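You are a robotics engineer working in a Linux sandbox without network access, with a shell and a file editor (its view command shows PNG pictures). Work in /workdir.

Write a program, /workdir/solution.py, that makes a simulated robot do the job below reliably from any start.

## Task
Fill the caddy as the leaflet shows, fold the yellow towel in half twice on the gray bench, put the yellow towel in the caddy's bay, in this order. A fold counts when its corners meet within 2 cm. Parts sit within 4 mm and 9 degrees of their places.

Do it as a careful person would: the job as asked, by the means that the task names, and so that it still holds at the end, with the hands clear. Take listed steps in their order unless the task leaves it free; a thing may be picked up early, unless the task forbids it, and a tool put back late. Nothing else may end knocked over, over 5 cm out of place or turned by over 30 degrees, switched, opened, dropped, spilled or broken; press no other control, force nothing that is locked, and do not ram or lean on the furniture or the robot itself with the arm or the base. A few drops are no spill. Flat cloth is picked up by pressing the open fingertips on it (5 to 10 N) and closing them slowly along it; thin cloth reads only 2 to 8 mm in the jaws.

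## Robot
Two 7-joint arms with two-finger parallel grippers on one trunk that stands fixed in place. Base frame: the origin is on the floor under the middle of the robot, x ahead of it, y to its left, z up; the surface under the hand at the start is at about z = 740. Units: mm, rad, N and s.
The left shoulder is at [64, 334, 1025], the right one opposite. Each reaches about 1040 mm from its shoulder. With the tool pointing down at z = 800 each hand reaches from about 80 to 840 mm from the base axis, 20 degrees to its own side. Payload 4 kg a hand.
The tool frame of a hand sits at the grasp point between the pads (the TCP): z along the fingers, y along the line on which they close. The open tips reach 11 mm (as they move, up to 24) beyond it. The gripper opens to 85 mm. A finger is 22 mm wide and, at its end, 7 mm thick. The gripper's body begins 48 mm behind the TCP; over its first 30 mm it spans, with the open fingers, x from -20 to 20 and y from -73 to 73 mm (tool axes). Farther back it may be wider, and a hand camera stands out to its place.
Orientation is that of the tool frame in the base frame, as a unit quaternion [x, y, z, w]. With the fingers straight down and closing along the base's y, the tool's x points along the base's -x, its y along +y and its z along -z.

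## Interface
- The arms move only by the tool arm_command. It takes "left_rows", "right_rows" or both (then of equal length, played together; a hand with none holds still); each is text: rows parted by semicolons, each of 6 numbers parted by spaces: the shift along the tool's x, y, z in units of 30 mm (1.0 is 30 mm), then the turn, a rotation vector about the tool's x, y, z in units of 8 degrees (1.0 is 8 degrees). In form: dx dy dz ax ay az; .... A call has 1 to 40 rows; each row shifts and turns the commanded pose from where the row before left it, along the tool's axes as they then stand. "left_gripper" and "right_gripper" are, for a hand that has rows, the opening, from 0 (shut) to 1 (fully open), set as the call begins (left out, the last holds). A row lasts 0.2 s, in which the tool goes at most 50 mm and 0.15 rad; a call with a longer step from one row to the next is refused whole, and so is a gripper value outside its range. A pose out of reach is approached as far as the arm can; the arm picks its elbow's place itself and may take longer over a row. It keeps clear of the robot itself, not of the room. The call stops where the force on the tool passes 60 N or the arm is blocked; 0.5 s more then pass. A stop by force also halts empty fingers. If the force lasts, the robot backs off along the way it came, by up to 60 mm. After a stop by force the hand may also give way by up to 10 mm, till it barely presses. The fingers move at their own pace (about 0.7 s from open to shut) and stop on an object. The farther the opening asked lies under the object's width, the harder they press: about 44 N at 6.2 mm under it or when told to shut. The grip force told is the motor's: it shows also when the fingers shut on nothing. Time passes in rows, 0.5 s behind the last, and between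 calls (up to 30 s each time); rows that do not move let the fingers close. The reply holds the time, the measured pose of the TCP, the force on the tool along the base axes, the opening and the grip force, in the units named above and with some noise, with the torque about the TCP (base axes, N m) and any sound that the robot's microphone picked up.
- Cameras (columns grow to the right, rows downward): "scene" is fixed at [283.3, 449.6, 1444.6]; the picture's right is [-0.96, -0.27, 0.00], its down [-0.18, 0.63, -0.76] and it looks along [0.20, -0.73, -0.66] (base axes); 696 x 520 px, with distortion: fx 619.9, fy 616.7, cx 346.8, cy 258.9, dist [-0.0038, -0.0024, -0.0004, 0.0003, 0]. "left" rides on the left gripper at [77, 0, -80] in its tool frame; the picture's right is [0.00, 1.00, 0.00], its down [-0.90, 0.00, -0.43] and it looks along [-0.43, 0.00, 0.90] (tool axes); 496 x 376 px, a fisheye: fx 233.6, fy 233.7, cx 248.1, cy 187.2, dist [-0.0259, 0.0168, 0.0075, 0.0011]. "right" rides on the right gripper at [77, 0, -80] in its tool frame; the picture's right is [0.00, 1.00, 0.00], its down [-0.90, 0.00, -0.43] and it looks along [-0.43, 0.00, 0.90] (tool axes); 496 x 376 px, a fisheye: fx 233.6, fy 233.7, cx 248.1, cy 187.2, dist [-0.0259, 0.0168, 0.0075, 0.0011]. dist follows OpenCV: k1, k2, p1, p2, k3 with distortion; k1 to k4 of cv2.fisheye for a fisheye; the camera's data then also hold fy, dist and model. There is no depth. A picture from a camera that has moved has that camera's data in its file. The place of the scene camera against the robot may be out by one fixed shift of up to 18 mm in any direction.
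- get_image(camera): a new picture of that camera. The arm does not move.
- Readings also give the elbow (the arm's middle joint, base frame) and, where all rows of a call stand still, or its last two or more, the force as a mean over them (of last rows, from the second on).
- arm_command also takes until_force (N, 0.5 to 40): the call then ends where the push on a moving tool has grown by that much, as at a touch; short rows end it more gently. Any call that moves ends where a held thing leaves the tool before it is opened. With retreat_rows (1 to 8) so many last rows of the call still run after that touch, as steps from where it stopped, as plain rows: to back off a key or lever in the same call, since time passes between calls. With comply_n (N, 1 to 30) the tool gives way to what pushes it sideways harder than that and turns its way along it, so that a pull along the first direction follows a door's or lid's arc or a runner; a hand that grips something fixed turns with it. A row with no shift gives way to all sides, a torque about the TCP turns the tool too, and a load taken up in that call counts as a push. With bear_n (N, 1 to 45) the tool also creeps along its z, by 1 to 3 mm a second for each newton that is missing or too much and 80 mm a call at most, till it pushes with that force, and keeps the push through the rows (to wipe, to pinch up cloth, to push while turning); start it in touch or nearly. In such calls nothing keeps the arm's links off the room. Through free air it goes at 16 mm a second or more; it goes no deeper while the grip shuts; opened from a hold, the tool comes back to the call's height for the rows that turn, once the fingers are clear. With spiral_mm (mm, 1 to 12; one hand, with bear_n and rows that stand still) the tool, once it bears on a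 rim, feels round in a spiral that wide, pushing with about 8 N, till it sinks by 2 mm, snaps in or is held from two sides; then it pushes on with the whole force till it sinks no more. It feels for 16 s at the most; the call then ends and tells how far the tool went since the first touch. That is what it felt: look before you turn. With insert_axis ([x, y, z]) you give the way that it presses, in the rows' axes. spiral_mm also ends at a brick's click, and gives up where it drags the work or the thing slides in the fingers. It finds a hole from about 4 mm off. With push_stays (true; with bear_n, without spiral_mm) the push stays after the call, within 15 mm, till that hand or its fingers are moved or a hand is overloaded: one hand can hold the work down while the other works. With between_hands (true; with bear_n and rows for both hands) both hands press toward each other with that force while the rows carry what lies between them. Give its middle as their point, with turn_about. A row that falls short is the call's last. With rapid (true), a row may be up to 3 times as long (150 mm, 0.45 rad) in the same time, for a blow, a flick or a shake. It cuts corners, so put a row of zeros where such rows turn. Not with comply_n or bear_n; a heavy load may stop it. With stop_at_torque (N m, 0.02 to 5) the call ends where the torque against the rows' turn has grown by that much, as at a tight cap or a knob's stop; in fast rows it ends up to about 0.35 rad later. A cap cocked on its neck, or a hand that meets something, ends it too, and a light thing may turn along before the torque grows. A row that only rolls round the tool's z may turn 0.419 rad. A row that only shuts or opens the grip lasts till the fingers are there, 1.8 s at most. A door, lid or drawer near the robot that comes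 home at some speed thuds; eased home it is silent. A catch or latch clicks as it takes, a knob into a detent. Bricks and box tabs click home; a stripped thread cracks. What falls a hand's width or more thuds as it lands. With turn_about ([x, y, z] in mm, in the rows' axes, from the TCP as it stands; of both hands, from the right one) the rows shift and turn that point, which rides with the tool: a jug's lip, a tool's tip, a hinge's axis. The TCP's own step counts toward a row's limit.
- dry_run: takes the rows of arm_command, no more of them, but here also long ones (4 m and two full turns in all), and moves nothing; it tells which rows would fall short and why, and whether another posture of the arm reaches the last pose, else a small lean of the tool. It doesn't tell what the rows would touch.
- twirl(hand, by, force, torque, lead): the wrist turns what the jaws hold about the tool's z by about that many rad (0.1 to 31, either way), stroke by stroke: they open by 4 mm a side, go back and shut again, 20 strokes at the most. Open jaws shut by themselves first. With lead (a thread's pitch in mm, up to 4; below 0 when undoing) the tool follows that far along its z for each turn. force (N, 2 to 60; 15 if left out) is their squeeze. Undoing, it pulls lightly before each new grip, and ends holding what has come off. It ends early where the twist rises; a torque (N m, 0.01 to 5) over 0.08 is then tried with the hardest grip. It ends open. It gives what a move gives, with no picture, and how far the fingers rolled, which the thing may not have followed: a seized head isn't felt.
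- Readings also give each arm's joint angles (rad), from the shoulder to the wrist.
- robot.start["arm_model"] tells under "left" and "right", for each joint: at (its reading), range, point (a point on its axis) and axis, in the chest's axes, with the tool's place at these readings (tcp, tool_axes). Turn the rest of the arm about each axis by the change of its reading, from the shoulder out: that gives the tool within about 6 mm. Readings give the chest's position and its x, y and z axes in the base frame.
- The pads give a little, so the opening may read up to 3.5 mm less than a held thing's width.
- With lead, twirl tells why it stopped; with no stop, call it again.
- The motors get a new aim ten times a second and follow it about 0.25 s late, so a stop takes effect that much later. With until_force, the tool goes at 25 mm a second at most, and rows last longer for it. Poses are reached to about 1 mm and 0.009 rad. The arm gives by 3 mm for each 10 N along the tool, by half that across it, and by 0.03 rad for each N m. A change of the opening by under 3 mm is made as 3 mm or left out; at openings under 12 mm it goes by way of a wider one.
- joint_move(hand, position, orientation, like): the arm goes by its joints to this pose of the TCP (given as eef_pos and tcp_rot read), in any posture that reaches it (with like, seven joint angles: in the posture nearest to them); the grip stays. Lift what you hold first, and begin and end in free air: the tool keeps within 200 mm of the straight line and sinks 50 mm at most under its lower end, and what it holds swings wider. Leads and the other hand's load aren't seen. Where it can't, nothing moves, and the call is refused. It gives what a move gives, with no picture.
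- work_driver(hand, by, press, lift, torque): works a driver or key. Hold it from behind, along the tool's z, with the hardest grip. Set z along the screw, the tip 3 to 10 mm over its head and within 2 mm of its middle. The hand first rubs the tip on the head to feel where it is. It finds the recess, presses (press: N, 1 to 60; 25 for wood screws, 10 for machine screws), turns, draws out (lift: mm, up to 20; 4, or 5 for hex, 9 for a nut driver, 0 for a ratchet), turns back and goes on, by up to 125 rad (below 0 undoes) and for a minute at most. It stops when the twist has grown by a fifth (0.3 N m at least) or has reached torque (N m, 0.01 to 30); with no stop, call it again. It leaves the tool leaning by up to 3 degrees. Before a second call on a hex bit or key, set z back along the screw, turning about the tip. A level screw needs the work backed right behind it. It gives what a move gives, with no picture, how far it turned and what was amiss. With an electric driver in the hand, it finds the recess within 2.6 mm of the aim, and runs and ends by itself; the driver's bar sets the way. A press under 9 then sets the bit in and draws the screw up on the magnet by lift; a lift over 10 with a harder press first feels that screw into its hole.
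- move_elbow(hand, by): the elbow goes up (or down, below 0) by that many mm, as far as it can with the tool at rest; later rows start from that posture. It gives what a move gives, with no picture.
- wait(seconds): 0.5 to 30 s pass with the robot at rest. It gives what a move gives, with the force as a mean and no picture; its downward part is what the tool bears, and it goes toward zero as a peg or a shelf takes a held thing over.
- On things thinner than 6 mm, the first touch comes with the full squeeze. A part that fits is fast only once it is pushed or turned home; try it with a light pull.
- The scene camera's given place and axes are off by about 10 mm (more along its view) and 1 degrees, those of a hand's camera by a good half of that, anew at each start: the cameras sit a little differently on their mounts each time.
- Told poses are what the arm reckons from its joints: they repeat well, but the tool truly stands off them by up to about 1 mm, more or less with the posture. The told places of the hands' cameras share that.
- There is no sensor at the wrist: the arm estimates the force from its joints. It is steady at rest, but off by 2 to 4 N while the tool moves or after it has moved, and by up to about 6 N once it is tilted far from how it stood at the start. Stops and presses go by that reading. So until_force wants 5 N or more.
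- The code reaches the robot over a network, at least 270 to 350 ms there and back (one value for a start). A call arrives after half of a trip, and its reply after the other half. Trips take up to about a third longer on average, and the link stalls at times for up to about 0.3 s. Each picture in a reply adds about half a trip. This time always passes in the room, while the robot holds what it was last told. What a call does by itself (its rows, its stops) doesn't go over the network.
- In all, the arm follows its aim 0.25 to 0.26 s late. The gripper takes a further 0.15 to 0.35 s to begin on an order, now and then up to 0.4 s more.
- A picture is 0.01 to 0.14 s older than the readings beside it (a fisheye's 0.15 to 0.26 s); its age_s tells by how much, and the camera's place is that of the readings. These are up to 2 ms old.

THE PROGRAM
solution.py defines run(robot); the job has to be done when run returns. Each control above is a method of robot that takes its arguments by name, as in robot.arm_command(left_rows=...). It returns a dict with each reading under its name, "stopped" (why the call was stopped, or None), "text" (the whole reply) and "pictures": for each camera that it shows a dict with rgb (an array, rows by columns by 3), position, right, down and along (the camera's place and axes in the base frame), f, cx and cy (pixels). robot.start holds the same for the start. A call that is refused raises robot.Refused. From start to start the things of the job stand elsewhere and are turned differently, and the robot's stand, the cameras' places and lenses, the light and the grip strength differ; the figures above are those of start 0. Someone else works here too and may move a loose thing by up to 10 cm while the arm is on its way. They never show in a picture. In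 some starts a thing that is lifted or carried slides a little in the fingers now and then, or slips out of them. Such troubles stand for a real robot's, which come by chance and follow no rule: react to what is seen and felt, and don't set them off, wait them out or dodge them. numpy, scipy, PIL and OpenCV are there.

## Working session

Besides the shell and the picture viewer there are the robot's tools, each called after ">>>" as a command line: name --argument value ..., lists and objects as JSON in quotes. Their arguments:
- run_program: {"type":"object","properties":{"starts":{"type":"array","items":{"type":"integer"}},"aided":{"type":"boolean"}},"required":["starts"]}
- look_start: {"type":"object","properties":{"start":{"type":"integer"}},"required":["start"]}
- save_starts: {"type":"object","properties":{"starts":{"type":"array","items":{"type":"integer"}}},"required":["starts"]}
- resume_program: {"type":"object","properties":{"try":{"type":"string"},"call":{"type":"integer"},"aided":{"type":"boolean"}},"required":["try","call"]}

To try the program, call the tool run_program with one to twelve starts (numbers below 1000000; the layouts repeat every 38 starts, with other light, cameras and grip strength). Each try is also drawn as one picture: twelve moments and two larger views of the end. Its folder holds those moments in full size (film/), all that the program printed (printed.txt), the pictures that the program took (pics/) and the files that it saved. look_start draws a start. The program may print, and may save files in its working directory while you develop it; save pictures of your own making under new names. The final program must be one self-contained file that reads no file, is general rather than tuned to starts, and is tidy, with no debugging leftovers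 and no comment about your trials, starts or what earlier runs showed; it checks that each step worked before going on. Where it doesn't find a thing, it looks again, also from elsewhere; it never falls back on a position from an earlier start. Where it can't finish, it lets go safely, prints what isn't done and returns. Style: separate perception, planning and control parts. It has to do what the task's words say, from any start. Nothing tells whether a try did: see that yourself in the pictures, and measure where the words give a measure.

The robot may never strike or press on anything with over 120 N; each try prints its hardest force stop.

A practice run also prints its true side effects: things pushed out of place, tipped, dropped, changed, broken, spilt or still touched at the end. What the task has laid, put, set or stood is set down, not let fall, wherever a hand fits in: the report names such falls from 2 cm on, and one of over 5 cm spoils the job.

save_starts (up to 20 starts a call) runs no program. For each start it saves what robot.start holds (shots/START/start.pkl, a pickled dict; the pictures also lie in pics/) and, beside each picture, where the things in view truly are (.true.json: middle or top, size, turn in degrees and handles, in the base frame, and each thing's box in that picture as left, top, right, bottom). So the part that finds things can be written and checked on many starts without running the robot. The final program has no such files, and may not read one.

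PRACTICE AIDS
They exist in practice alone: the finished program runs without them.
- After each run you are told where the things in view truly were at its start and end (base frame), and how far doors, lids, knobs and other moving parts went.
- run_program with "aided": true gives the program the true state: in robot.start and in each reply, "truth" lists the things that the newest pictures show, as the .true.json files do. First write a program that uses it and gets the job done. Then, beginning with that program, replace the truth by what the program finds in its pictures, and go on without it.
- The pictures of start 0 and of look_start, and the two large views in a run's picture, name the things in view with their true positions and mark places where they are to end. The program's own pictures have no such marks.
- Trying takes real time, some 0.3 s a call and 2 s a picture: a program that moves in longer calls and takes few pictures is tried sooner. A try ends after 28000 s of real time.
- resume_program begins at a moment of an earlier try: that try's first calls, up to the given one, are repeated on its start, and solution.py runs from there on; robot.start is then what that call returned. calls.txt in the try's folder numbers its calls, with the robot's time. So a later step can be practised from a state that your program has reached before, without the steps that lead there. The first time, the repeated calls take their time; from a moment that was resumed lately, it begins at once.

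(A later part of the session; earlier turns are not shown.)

```bash
cd /workdir; ls; ls src exp runs | head -100; wc -l src/*.py exp/*.py; cat build.sh
```

```text
__pycache__
build.sh
camlib.py
dev.py
exp
kin.py
lg.sh
lib0.py
lib1.py
montage.py
pics
runs
sheet.py
shots
solution.py
src
start0
tab.py
tmp
top.py
exp:
data1.py
fill.py
prof.py
steps.py

runs:
003_start0
004_start0
004_start11
004_start7
005_start0
005_start11
005_start7
006_start0
006_start11
006_start7
007_start0
007_start11
007_start7
008_start0
008_start11
008_start14
008_start7
009_start7
010_start7
011_start0
011_start13
011_start18
011_start2
011_start21
011_start26
011_start29
011_start30
011_start31
011_start4
011_start8
011_start9
012_start29
013_start29
014_start11
015_start0
015_start11
015_start26
015_start9
016_start0
016_start9

src:
00_head.py
10_geom.py
15_models.py
20_view.py
22_furniture.py
24_parts.py
26_scene.py
30_kin.py
32_room.py
34_grips.py
40_arm.py
42_survey.py
44_pack.py
90_dev.py
   10 src/00_head.py
  106 src/10_geom.py
  133 src/15_models.py
  174 src/20_view.py
  235 src/22_furniture.py
  293 src/24_parts.py
  170 src/26_scene.py
  106 src/30_kin.py
  102 src/32_room.py
  172 src/34_grips.py
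  153 src/40_arm.py
  107 src/42_survey.py
  159 src/44_pack.py
   32 src/90_dev.py
   22 exp/data1.py
   36 exp/fill.py
   15 exp/prof.py
   15 exp/steps.py
 2040 total
#!/bin/bash
# build.sh [experiment]: concatenate the sources into solution.py
cd /workdir
if [ -n "$1" ]; then cat $(ls src/[0-8]*.py) src/90_dev.py exp/$1.py > solution.py; else cat $(ls src/[0-8]*.py) > solution.py; fi
python3 -m py_compile solution.py && wc -l solution.py
```

```bash
cd /workdir; cat src/00_head.py src/10_geom.py src/15_models.py
```

```text
"""Fill the caddy, fold the yellow towel twice on the bench and lay it in the caddy's bay."""
import itertools
from dataclasses import dataclass, replace
from functools import lru_cache, partial

import cv2
import numpy as np
from scipy.optimize import least_squares, minimize
from scipy.spatial.transform import Rotation

# ============================================================================
# Geometry helpers (mm; angles in degrees unless they are joint angles)
# ============================================================================

UP = np.array([0.0, 0.0, 1.0])


def vec(*values):
    return np.array(values, float)


def unit(v):
    v = np.asarray(v, float)
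    return v / (np.linalg.norm(v, axis=-1, keepdims=True) + 1e-12)


def distance(a, b):
    return float(np.linalg.norm(np.subtract(a, b)))


def wrap(angle, period=360.0):
    return (angle + period / 2) % period - period / 2


def bearing(v):
    return float(np.degrees(np.arctan2(v[1], v[0])))


def heading(angle):
    return vec(np.cos(np.radians(angle)), np.sin(np.radians(angle)), 0.0)


def at_height(point, z):
    return vec(point[0], point[1], z)


def rot_z(angle):
    c, s = np.cos(np.radians(angle)), np.sin(np.radians(angle))
    return np.array([[c, -s, 0], [s, c, 0], [0, 0, 1]])


def rot_y(angle):
    c, s = np.cos(np.radians(angle)), np.sin(np.radians(angle))
    return np.array([[c, 0, s], [0, 1, 0], [-s, 0, c]])


def rot_x(angle):
    c, s = np.cos(np.radians(angle)), np.sin(np.radians(angle))
    return np.array([[1, 0, 0], [0, c, -s], [0, s, c]])


def rot_vector(v):
    """Rotation matrix of a rotation vector in rad."""
    return cv2.Rodrigues(np.asarray(v, float))[0]


def swing_between(a, b):
    """The shortest rotation vector that turns one unit vector into another."""
    axis = np.cross(a, b)
    return unit(axis) * np.arctan2(np.linalg.norm(axis), a @ b)


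def hand_down(facing, lean=0.0):
    """Tool axes with the fingers down and the camera on the side `facing`.

    A positive lean swings the fingers toward that side and the camera up.
    """
    return rot_z(facing) @ rot_y(-lean) @ np.diag([1.0, -1.0, -1.0])


class Pose:
    """A rigid frame: origin p, and axes in the columns of R."""

    def __init__(self, p, R=None):
        self.p = np.array(p, float)
        self.R = np.eye(3) if R is None else np.array(R, float)

    def __matmul__(self, other):
        return Pose(self.p + self.R @ other.p, self.R @ other.R)

    def inverse(self):
        return Pose(-self.R.T @ self.p, self.R.T)

    def apply(self, points):
        return np.asarray(points, float) @ self.R.T + self.p

    def local(self, points):
        return (np.asarray(points, float) - self.p) @ self.R

    def shifted(self, shift):
        return Pose(self.p + shift, self.R)

    def turned(self, R, about):
        return Pose(about + R @ (self.p - about), R @ self.R)

    def at_height(self, z):
        return Pose(at_height(self.p, z), self.R)

    def backed(self, length):
        return Pose(self.p - length * self.R[:, 2], self.R)

    @property
    def yaw(self):
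        return bearing(self.R[:, 0])


# ============================================================================
# Models: the shapes of the things and of the hand
# ============================================================================

BENCH_Z = 740.0
BENCH_SIZE = (780.0, 1380.0)
WALL_TOP = 1500.0
SAFE_Z = 1040.0                # at this height a hand may swing freely
HANDY_PLACE = vec(520, -500)   # where the right hand works most freely

# The caddy's frame stands on the bench in its middle; x points from the insert to the bay.
CADDY_HALF = (156.0, 106.0)
WALL = 6.0
RIM_Z, INSERT_Z, FLOOR_Z = BENCH_Z + 30, BENCH_Z + 20.5, BENCH_Z + 6
INSERT_END = -40.0
BAY_MIDDLE = vec(55, 0, 0)

# The drying board's frame stands on the bench in its middle; x points to the rack of ribs.
BOARD_HALF = (165.0, 80.0)
BOARD_Z, RACK_Z = BENCH_Z + 9, BENCH_Z + 29
RACK = (38.0, 158.0, -50.0, 50.0)
BRUSH_BLOCK = (-150.0, -120.0, 25.0, 55.0)

# The leaflet's frame stands on the bench under its middle; x points away from the reader.
LEAFLET_HALF = (97.0, 210.0)
LEAFLET_HEIGHT = 265.0

BLADE_LENGTH = 80.0
FULL_OPENING = 85.0
CAMERA_AT = vec(77, 0, -80)
CAMERA_AIM = unit(vec(-0.3, 0, 0.95))  # a line of sight well clear of the fingers


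def turned(*profile):
    """Vertices of a round convex piece from (radius, height) pairs."""
    angles = np.linspace(0, 2 * np.pi, 24, endpoint=False)
    return np.vstack([np.c_[r * np.cos(angles), r * np.sin(angles), np.full(24, z)] for r, z in profile])


def box_corners(x0, x1, y0, y1, z0, z1):
    return np.array(list(itertools.product((x0, x1), (y0, y1), (z0, z1))), float)


def rib_blade():
    outline = ((-40, 0), (-40, 21), (-28, 39), (-19, 48.5), (-11, 50.5), (28, 54.5), (34, 53.7),
               (38, 51), (40, 46), (40, 21), (40, 0))
    return np.array([(x, y, z) for y, z in outline for x in (-3, 3)], float)


@dataclass(frozen=True, eq=False)
class Part:
    """A part of the kit. Its frame stands in the middle of its foot, turned like the caddy's."""
    name: str
    pieces: tuple      # convex pieces as (vertices, colour)
    hole: tuple        # x, y and the half sizes of its hole in the caddy's frame
    turns: int         # how many ways round it fits its hole; 0 if it is round
    holds: tuple       # heights at which the pads may hold it, and its width there; the best first
    lying: float       # tilt of its axis when it lies on its side
    stand: tuple = ()  # x, y of its stand on the drying board

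    @property
    def vertices(self):
        return np.vstack([vertices for vertices, _ in self.pieces])

    @property
    def height(self):
        return float(self.vertices[:, 2].max())

    @property
    def middle(self):
        return vec(0, 0, self.height / 2)

    @property
    def mark(self):
        """The colour by which it is best found."""
        return next(colour for _, colour in self.pieces if colour != "white")

    @property
    def is_blade(self):
        return self.turns == 1

    @property
    def is_reversible(self):
        return len(self.pieces) == 1 and not self.turns

    def shapes(self, pose):
        return [pose.apply(vertices) for vertices, _ in self.pieces]


def rib(colour, slot, stand):
    return Part(f"{colour} rib", ((rib_blade(), colour),), (slot, 50.2, 4, 41), 1, ((37, 6),), 90, (stand, 0))


def knob(colour):
    return (turned((7.5, 20), (7, 33)), colour), (turned((7, 33), (9.6, 41), (9.6, 48), (8, 52)), colour)


# The leaflet's steps, in its order.
KIT = (
    rib("red", -54.5, 55), rib("blue", -94.3, 141), rib("bamboo", -134.2, 98),
    Part("slip jar", ((turned((18, 0), (18, 40)), "white"), (turned((18.5, 40), (18.5, 50)), "blue")),
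         (-64.6, -20.8, 19, 19), 0, ((34, 37), (41, 37), (15, 36)), 89.3),
    Part("texture roller", ((turned((9.8, 0), (9.8, 66)), "orange"),),
         (-59.7, -82.6, 11, 11), 0, ((44, 20), (54, 20), (33, 20)), 90),
    Part("round stamp", ((turned((13, 0), (13, 20)), "brown"), *knob("brown")),
         (-128.5, -16.7, 14, 14), 0, ((39, 20), (44, 20), (10, 26)), 96.9),
    Part("square stamp", ((box_corners(-11, 11, -11, 11, 0, 20), "black"), *knob("black")),
         (-128.4, -79.6, 12, 12), 4, ((39, 20), (44, 20), (10, 22)), 92.9),
    Part("slip brush", ((turned((5, 0), (5, 103)), "bamboo"), (turned((5.4, 103), (5.4, 112)), "black"),
                        (turned((5, 112), (6, 120), (4, 131), (0.5, 140)), "white")),
         (-95.6, -52.7, 6, 6), 0, ((88, 11), (96, 11), (60, 11), (25, 11)), 89.5, (-135, 40)),
)


def fingertip_reach(opening):
    """How far the fingertips stand beyond the TCP."""
    return float(np.sqrt(57.15 ** 2 - (opening / 2 - 5.5) ** 2) - 32.8)


def hand_boxes(opening):
    """The hand as boxes (x0, x1, y0, y1, z0, z1) in the tool frame; the two pads come first."""
    gap, tip = opening / 2, fingertip_reach(opening)
    finger = [(-11, 11, gap, gap + 7, tip - 38, tip),
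              (-7.5, 7.5, gap + 7, gap + 13.5, tip - 38, tip - 6),
              (-19, 19, gap, gap + 34, tip - 54, tip - 38),
              (-19, 19, min(gap, 22), min(gap + 54, 73), -100, tip - 54)]
    boxes = [box for x0, x1, y0, y1, z0, z1 in finger
             for box in ((x0, x1, y0, y1, z0, z1), (x0, x1, -y1, -y0, z0, z1))]
    return np.array(boxes + [(-19, 19, -45, 45, -100, -48), (-58, -30, -19, 19, -120, -80),
                             (35, 98, -17, 17, -125, -84), (30, 80, -48, 48, -175, -136),
                             (-36, 36, -38, 38, -260, -98), (-48, 48, -48, 48, -360, -260)], float)
```

```bash
cd /workdir; cat src/20_view.py src/22_furniture.py
```

```text
# ============================================================================
# Perception: pictures
# ============================================================================

# Mean and spread of log(red / green), log(blue / green) and log(brightness), against the bench's.
COLOURS = {
    "bench": ((0.0, 0.0, -0.06), (0.03, 0.035, 0.17)),
    "wood": ((0.18, -0.28, 0.0), (0.05, 0.06, 0.28)),
    "shaded wood": ((0.28, -0.45, -0.7), (0.08, 0.08, 0.3)),
    "green": ((-0.36, -0.19, -0.35), (0.09, 0.07, 0.4)),
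    "yellow": ((0.16, -0.68, -0.15), (0.08, 0.17, 0.35)),
    "red": ((0.93, -0.16, -0.55), (0.17, 0.08, 0.32)),
    "orange": ((0.54, -0.33, -0.37), (0.09, 0.07, 0.27)),
    "blue": ((-0.3, 0.42, -0.33), (0.13, 0.1, 0.33)),
    "bamboo": ((0.17, -0.35, -0.15), (0.065, 0.07, 0.35)),
    "brown": ((0.26, -0.17, -0.85), (0.06, 0.08, 0.28)),
    "black": ((0.04, -0.01, -0.88), (0.045, 0.05, 0.33)),
    "white": ((0.02, -0.01, 0.15), (0.04, 0.045, 0.2)),
}
BACKDROP = ("bench", "wood", "green", "yellow")
WOODS = ("wood", "shaded wood")
DISTINCT = ("bench", "green", "yellow", "red", "orange", "blue", "brown", "black")


class View:
    """A picture of a hand's fisheye camera, with the camera's place corrected by `mount`."""

    def __init__(self, picture, mount, tool, opening):
        self.rgb = np.asarray(picture["rgb"], np.float32)
        self.focal = vec(picture["f"], picture["fy"])
        self.centre = vec(picture["cx"], picture["cy"])
        self.dist = np.array(picture["dist"], float)
        axes = np.array([picture["right"], picture["down"], picture["along"]], float).T
        self.told = Pose(picture["position"], Rotation.from_matrix(axes).as_matrix())
        self.tool, self.opening = tool, opening
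        self._fits, self._tone, self._slopes = {}, None, None
        self.set_mount(mount)

    def set_mount(self, mount):
        self.camera = self.told @ Pose(mount[:3], rot_vector(np.radians(mount[3:])))
        self._margin = 3 if mount.any() else 41
        self._clear = self._ground = None

    def _stretch(self, angle):
        square, k = angle * angle, self.dist
        return 1 + square * (k[0] + square * (k[1] + square * (k[2] + square * k[3])))

    def project(self, points):
        local = self.camera.local(points)
        off_axis = np.hypot(local[..., 0], local[..., 1]) + 1e-9
        angle = np.minimum(np.arctan2(off_axis, local[..., 2]), 1.5)
        return local[..., :2] * (angle * self._stretch(angle) / off_axis)[..., None] * self.focal + self.centre

    def rays(self, pixels):
        flat = (np.asarray(pixels, float) - self.centre) / self.focal
        radius = angle = np.linalg.norm(flat, axis=-1, keepdims=True) + 1e-9
        for _ in range(6):
            angle = radius / self._stretch(angle)
        return np.concatenate([flat * np.sin(angle) / radius, np.cos(angle)], axis=-1) @ self.camera.R.T

    def on_level(self, pixels, z):
        rays = self.rays(pixels)
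        return self.camera.p + rays * (z - self.camera.p[2]) / np.minimum(rays[..., 2:], -0.05)

    def cover(self, shapes, grow=1):
        """Mask of the picture that convex shapes (each a set of points) take up."""
        mask = np.zeros(self.rgb.shape[:2], np.uint8)
        for points in shapes:
            if len(points) == 8 and np.ptp(points, axis=0).max() > 100:
                points = np.linspace(points[:, None], points[None], 7).reshape(-1, 3)
            fill_hull(mask, self.project(points), 1)
        return cv2.dilate(mask, np.ones((grow, grow), np.uint8)) > 0

    @property
    def clear(self):
        """1 where the picture shows the room, 0 on the hand and outside the lens."""
        if self._clear is None:
            rows, columns = np.indices(self.rgb.shape[:2])
            lens = np.hypot(columns - self.centre[0], rows - self.centre[1]) < 1.04 * self.focal[0]
            hand = self.cover([self.tool.apply(box_corners(*box)) for box in hand_boxes(self.opening)[:9]],
                              self._margin)
            self._clear = (lens & ~hand).astype(np.float32)
        return self._clear

    @property
    def ground(self):
        """For each pixel, where its ray meets the bench's level."""
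        if self._ground is None:
            self._ground = self.on_level(np.dstack(np.indices(self.rgb.shape[:2])[::-1]), BENCH_Z)
        return self._ground

    @property
    def tone(self):
        """The picture in the terms of COLOURS."""
        if self._tone is None:
            red, green, blue = cv2.split(cv2.GaussianBlur(self.rgb, (0, 0), 0.7) + 6)
            light = (red + green + blue) / 3
            tone = np.log(cv2.merge([red / green, blue / green, light]))
            gray = (self.clear > 0) & (light > 80) & (np.maximum(red, green) < 255)
            usual = vec(0.07, -0.13, np.log(170))
            for spread in (0.2, 0.08, 0.05):
                gray &= np.abs(tone[..., :2] - usual[:2]).max(axis=-1) < spread
                if gray.sum() > 200:
                    usual = np.median(tone[gray], axis=0)
            self._tone = tone - usual.astype(np.float32)
        return self._tone

    @property
    def slopes(self):
        """The picture's gradients along its columns and rows."""
        if self._slopes is None:
            self._slopes = np.gradient(cv2.GaussianBlur(self.rgb, (0, 0), 0.9), axis=(1, 0))
        return self._slopes

    def fit(self, colour):
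        """Log likelihood of each pixel under one colour."""
        if colour not in self._fits:
            mean, spread = (np.array(values, np.float32) for values in COLOURS[colour])
            miss = (((self.tone - mean) / spread) ** 2).sum(axis=-1)
            self._fits[colour] = -4.5 * np.log1p(miss / 6) - np.log(spread).sum()
        return self._fits[colour]

    def evidence(self, colour, rivals):
        """From -1 to 1 for each pixel: does it show this colour rather than a rival? 0 where unseen."""
        best = np.max([self.fit(rival) for rival in rivals if rival != colour], axis=0)
        return np.tanh((self.fit(colour) - np.maximum(best, -1.0)) / 3) * self.clear

    def sample(self, image, points):
        return sample(image, self.project(points))


def sample(image, pixels):
    """Values of an image at pixels (n, m, 2); 0 outside of it."""
    return cv2.remap(image, np.asarray(pixels, np.float32), None, cv2.INTER_LINEAR)


def fill_hull(image, pixels, value):
    hull = cv2.convexHull(np.asarray(pixels, np.float32))
    cv2.fillConvexPoly(image, np.round(hull * 16).astype(np.int32), value, shift=4)


def disc(radius):
    size = 2 * int(radius) + 1
    return cv2.getStructuringElement(cv2.MORPH_ELLIPSE, (size, size))


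class Grid:
    """A level raster in some frame; rows run along its x, columns along its y."""

    def __init__(self, x0, x1, y0, y1, step, frame=None):
        self.step, self.origin = step, vec(x0, y0)
        self.frame = frame or Pose(np.zeros(3))
        self.x, self.y = np.meshgrid(np.arange(x0, x1, step), np.arange(y0, y1, step), indexing="ij")

    def points(self, z):
        return self.frame.apply(np.dstack([self.x, self.y, np.full(self.x.shape, z - self.frame.p[2])]))

    def place(self, row, column, z=BENCH_Z):
        return at_height(self.frame.apply(np.r_[self.origin + self.step * vec(row, column), 0]), z)

    def inside(self, x0, x1, y0, y1):
        return (self.x >= x0) & (self.x <= x1) & (self.y >= y0) & (self.y <= y1)

    def evidence(self, views, colour, z, rivals=BACKDROP):
        """Mean evidence for a colour at height z over the views that see each cell."""
        points, total, weight = self.points(z), 0.0, 1e-3
        for view in views:
            pixels = view.project(points)
            steep = np.clip(unit(view.camera.p - points)[..., 2], 0, 1) ** 3
            total = total + steep * sample(view.evidence(colour, rivals), pixels)
            weight = weight + steep * sample(view.clear, pixels)
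        return (total / weight).astype(np.float32)


# ============================================================================
# Perception: bench, caddy, drying board and leaflet
# ============================================================================

def room_grid():
    return Grid(100, 1200, -1120, 400, 4.0)


def match_shape(grid, layers, templates, radius, turn=4):
    """Best place and turn of a flat shape in some evidence layers, and its mean evidence there.

    `templates` draws the shape's weights for each layer on a grid in the shape's own frame.
    """
    span = grid.step * np.ceil(radius / grid.step)
    best = (-np.inf, None)
    shapes = [np.float32(t) for t in templates(Grid(-span, span + 1, -span, span + 1, grid.step))]
    size, total = len(shapes[0]), sum(np.abs(shape).sum() for shape in shapes)
    for yaw in np.arange(-180, 180, turn):
        spin = cv2.getRotationMatrix2D((size // 2, size // 2), float(yaw), 1)
        score = sum(cv2.filter2D(layer, -1, cv2.warpAffine(shape, spin, (size, size)),
                                 borderType=cv2.BORDER_CONSTANT) for layer, shape in zip(layers, shapes))
        row, column = np.unravel_index(score.argmax(), score.shape)
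        if score[row, column] / total > best[0]:
            best = (score[row, column] / total, Pose(grid.place(row, column), rot_z(yaw)))
    return best[1], best[0]


def find_caddy(views):
    """The caddy's frame to about a centimetre, or None."""
    def templates(g):
        x, y = CADDY_HALF
        insert = g.inside(WALL - x, INSERT_END, WALL - y, y - WALL)
        ring = g.inside(-x - 20, x + 20, -y - 20, y + 20) & ~g.inside(-x, x, -y, y)
        return 1.0 * g.inside(INSERT_END, x, -y, y) - ring, 1.0 * insert - 0.5 * ring

    grid = room_grid()
    layers = [grid.evidence(views, colour, INSERT_Z - 3) for colour in ("green", "wood")]
    frame, score = match_shape(grid, layers, templates, 220)
    return frame if score > 0.2 else None


def insert_edges(parts):
    """Points on the insert's border and on the rims of these parts' holes, with normals toward the wood."""
    x, y = CADDY_HALF[0] - WALL, CADDY_HALF[1] - WALL
    points, normals = [], []

    def rectangle(cx, cy, half_x, half_y, sense):
        for axis, side in itertools.product((0, 1), (1, -1)):
            half, normal = vec(half_x, half_y), np.eye(2)[axis] * side
            along = np.eye(2)[1 - axis]
            for s in np.linspace(-1, 1, int(np.clip(half @ along / 3, 3, 14))) * max(half @ along - 4, 1.2):
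                points.append(vec(cx, cy) + normal * half + along * s)
                normals.append(normal * sense)

    rectangle((INSERT_END - x) / 2, 0, (INSERT_END + x) / 2, y, -1)
    for part in parts:
        if part.turns:
            rectangle(*part.hole, 1)
            continue
        for angle in range(0, 360, 18):
            normals.append(heading(angle)[:2])
            points.append(vec(*part.hole[:2]) + normals[-1] * part.hole[2])
    level = np.full(len(points), INSERT_Z - BENCH_Z)
    return np.c_[points, level], np.c_[normals, 0 * level]


def peak_offsets(strength, offsets, choice):
    """Where each row of `strength` peaks near its chosen index, to a fraction of a step."""
    index, rows = np.clip(choice, 1, len(offsets) - 2), np.arange(len(strength))
    before, at, after = (strength[rows, index + k] for k in (-1, 0, 1))
    shift = np.clip((before - after) / np.minimum(2 * (before - 2 * at + after), -1e-6), -1, 1)
    return offsets[index] + shift * (offsets[1] - offsets[0]), at, index == choice


def trace_insert(view, caddy, edges, reach, hidden=None):
    """Pixels where the wood ends across each edge point, which were found, and how many were in sight."""
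    points, normals = edges
    offsets = np.arange(-reach, reach + 0.01, 0.25)
    pixels = view.project(caddy.apply(points[:, None] + normals[:, None] * offsets[None, :, None]))
    clear = view.clear if hidden is None else view.clear * ~hidden
    eye = caddy.local(view.camera.p) - points
    on_border = (np.abs(points[:, :2]) > np.subtract(CADDY_HALF, WALL + 0.5)).any(axis=1)
    seen = (sample(clear, pixels).min(axis=1) > 0.99) & ~(on_border & ((eye * normals).sum(axis=1) < 0))
    red = cv2.GaussianBlur(sample(view.rgb[..., 0], pixels), (0, 1), 2.0)
    slope = np.gradient(red, axis=1)
    found, strength, inner = peak_offsets(slope, offsets, (slope * red ** 1.5).argmax(axis=1))
    good = seen & inner & (strength > 1.2)
    return view.project(caddy.apply(points + normals * found[:, None]))[good], good, int(seen.sum())


def insert_misses(view, caddy, edges, trace):
    pixels, good, _ = trace
    seen_at = caddy.local(view.on_level(pixels, INSERT_Z))
    return ((seen_at - edges[0][good]) * edges[1][good]).sum(axis=1)


def slid(frame, change):
    return frame @ Pose([change[0], change[1], 0], rot_z(change[2]))


def align_insert(view, caddy, parts, reach=30):
    """The caddy's frame as this one view has it, by matching the pattern of these parts' holes."""
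    x0, x1, y = WALL - CADDY_HALF[0], INSERT_END, CADDY_HALF[1] - WALL
    plan = Grid(x0 - 5, x1 + 6, -y - 5, y + 6, 1.0)
    wood = plan.inside(x0, x1, -y, y)
    for part in parts:
        dx, dy = np.abs(plan.x - part.hole[0]) / part.hole[2], np.abs(plan.y - part.hole[1]) / part.hole[3]
        wood &= (np.maximum(dx, dy) if part.turns else np.hypot(dx, dy)) > 1
    best = (-1.0, caddy)
    for turn, scale in itertools.product(np.arange(-6, 6.1, 1.5), (0.95, 1.0, 1.05)):
        frame = slid(caddy, (0, 0, turn))
        grid = Grid(x0 - 5 - reach, x1 + 6 + reach, -y - 5 - reach, y + 6 + reach, 1.0, frame)
        level = view.camera.p[2] - scale * (view.camera.p[2] - INSERT_Z)
        score = cv2.matchTemplate(view.sample(view.rgb[..., 0], grid.points(level)), np.float32(wood),
                                  cv2.TM_CCOEFF_NORMED)
        row, column = np.unravel_index(score.argmax(), score.shape)
        if score[row, column] > best[0]:
            found = slid(frame, (row - reach, column - reach, 0))
            best = (score[row, column], found.shifted((level - INSERT_Z) * UP))
    return best[1]


def calibrate(near, far, caddy, parts, mount):
    """Fit the camera's mount and the caddy's frame to views of the insert; None if they disagree.

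    The `far` views, which may show little of it, join in once the `near` ones have given a first fit.
    """
    edges, views = insert_edges(parts), near
    traces = [trace_insert(view, align_insert(view, caddy, parts), edges, 3.5) for view in views]

    def misses(x):
        for view in near + far:
            view.set_mount(x[:6])
        frame = slid(caddy, x[6:])
        return np.concatenate([insert_misses(view, frame, edges, trace) for view, trace in zip(views, traces)]
                              + [x[:6] * vec(0.03, 0.03, 0.02, 0.3, 0.3, 0.3)])

    x = np.r_[mount, 0, 0, 0]
    for reach in (4.0, 2.5, 1.75, 1.75):
        x = least_squares(misses, x, loss="soft_l1", f_scale=0.3).x
        misses(x)
        views = near + far
        traces = [trace_insert(view, slid(caddy, x[6:]), edges, reach) for view in views]
    frame = slid(caddy, x[6:])
    agreement = [np.sum(np.abs(insert_misses(view, frame, edges, trace)) < 0.9) / (trace[2] + 10)
                 for view, trace in zip(near, traces)]
    return (x[:6], frame) if len(near) > 2 and min(agreement) > 0.4 else None


def track_caddy(view, caddy, parts, hidden, reaches=(4.0, 2.5, 1.75)):
    """The caddy's frame refined in a calibrated view; None if the view shows that it isn't there."""
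    edges, change = insert_edges(parts), np.zeros(3)
    for reach in reaches:
        trace = trace_insert(view, slid(caddy, change), edges, reach, hidden)
        change = least_squares(lambda x: np.r_[insert_misses(view, slid(caddy, x), edges, trace), x * vec(0.3, 0.3, 1)],
                               change, loss="soft_l1", f_scale=0.3).x
    agreeing = np.sum(np.abs(insert_misses(view, slid(caddy, change), edges, trace)) < 0.8)
    if trace[2] < 25:
        return caddy
    return slid(caddy, change) if agreeing > 0.45 * trace[2] else None


def find_board(views, caddy):
    """The drying board's frame, or None."""
    def templates(g):
        x, y = BOARD_HALF
        board = g.inside(-x, x, -y, y)
        ribs = [g.inside(part.stand[0] - 14, part.stand[0] + 14, -40, 40) for part in KIT[:2]]
        return 1.0 * (board & ~g.inside(*RACK)) - (g.inside(-x - 16, x + 16, -y - 16, y + 16) & ~board), *ribs

    grid = room_grid()
    beside = np.abs(caddy.local(grid.points(BENCH_Z))[..., :2]) > CADDY_HALF
    layers = [np.where(beside.any(axis=-1), grid.evidence(views, "wood", BOARD_Z), np.float32(-1))]
    layers += [np.maximum(grid.evidence(views, colour, RACK_Z + 15), 0) for colour in ("red", "blue")]
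    frame, score = match_shape(grid, layers, templates, 210)
    if score < 0.3:
        return None
    weights = np.float32(templates(Grid(-190, 191, -104, 105, 2.0))[0])
    wood = [(view, view.evidence("wood", BACKDROP)) for view in views]

    def misfit(x):
        points = Grid(-190, 191, -104, 105, 2.0, slid(frame, x)).points(BOARD_Z)
        return -sum((view.sample(image, points) * weights).sum() for view, image in wood)

    return slid(frame, descend(misfit, vec(3, 3, 1.5)))


def descend(cost, steps, evaluations=120):
    """A small change that minimises a cost, searched from zero with these first steps."""
    simplex = np.vstack([np.zeros(len(steps)), np.diag(steps)])
    return minimize(cost, simplex[0], method="Nelder-Mead",
                    options={"initial_simplex": simplex, "maxfev": evaluations, "xatol": 0.1, "fatol": np.inf}).x


def find_bench(views):
    """The bench top as (x0, x1, y0, y1), from its front and right edges."""
    grid, top = room_grid(), 0.0
    for view in views:
        tone, pixels = view.tone, view.project(grid.points(BENCH_Z))
        lit = np.where((tone[..., 2] > -0.4) & (tone[..., 1] - tone[..., 0] < 0.9), 1, -1)
        top = top + sample(np.float32(lit) * view.clear, pixels)
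    top = np.sign(top)

    def rise(profile):
        window = np.r_[np.ones(12), -np.ones(12)]
        return int(np.convolve(profile, window, "same")[12:len(profile) // 2].argmax()) + 12

    corner = grid.place(rise(top[:, 90:230].mean(axis=1)) + 1.5, rise(top[80:170].mean(axis=0)) + 1.5)
    return corner[0], corner[0] + BENCH_SIZE[0], corner[1], corner[1] + BENCH_SIZE[1]


def leaflet_face(up, left):
    """Points on the printed face in the leaflet's frame, from mm up the slope and left of its middle."""
    slope = unit(vec(2 * LEAFLET_HALF[0], 0, LEAFLET_HEIGHT))
    return vec(0, 0, LEAFLET_HEIGHT / 2) + np.multiply.outer(up, slope) + np.multiply.outer(left, vec(0, 1, 0))


def find_leaflet(views, caddy):
    """The leaflet's frame, from the two dark green pictures in its bottom row, or None."""
    pictures = leaflet_face(vec(-102, -100), vec(18, -125))
    grid = room_grid()
    level = BENCH_Z + pictures[0, 2]
    green = grid.evidence(views, "green", level) > 0.3
    green &= (np.abs(caddy.local(grid.points(BENCH_Z))[..., :2]) > np.add(CADDY_HALF, 25)).any(axis=-1)
    count, _, stats, centres = cv2.connectedComponentsWithStats(np.uint8(green))
    spots = [(grid.place(*centres[i][::-1]), stats[i, 4]) for i in range(1, count) if stats[i, 4] > 15]
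    pairs = [(min(size_a, size_b) - 8 * abs(distance(a, b) - distance(*pictures)), a, b)
             for (a, size_a), (b, size_b) in itertools.permutations(spots, 2) if abs(wrap(bearing(a - b) - 90)) < 45]
    if not pairs:
        return None
    score, left, right = max(pairs, key=lambda pair: pair[0])
    turn = rot_z(bearing(left - right) - 90)
    return Pose((left + right) / 2 - turn @ at_height(pictures.mean(axis=0), 0), turn) if score > -100 else None
```

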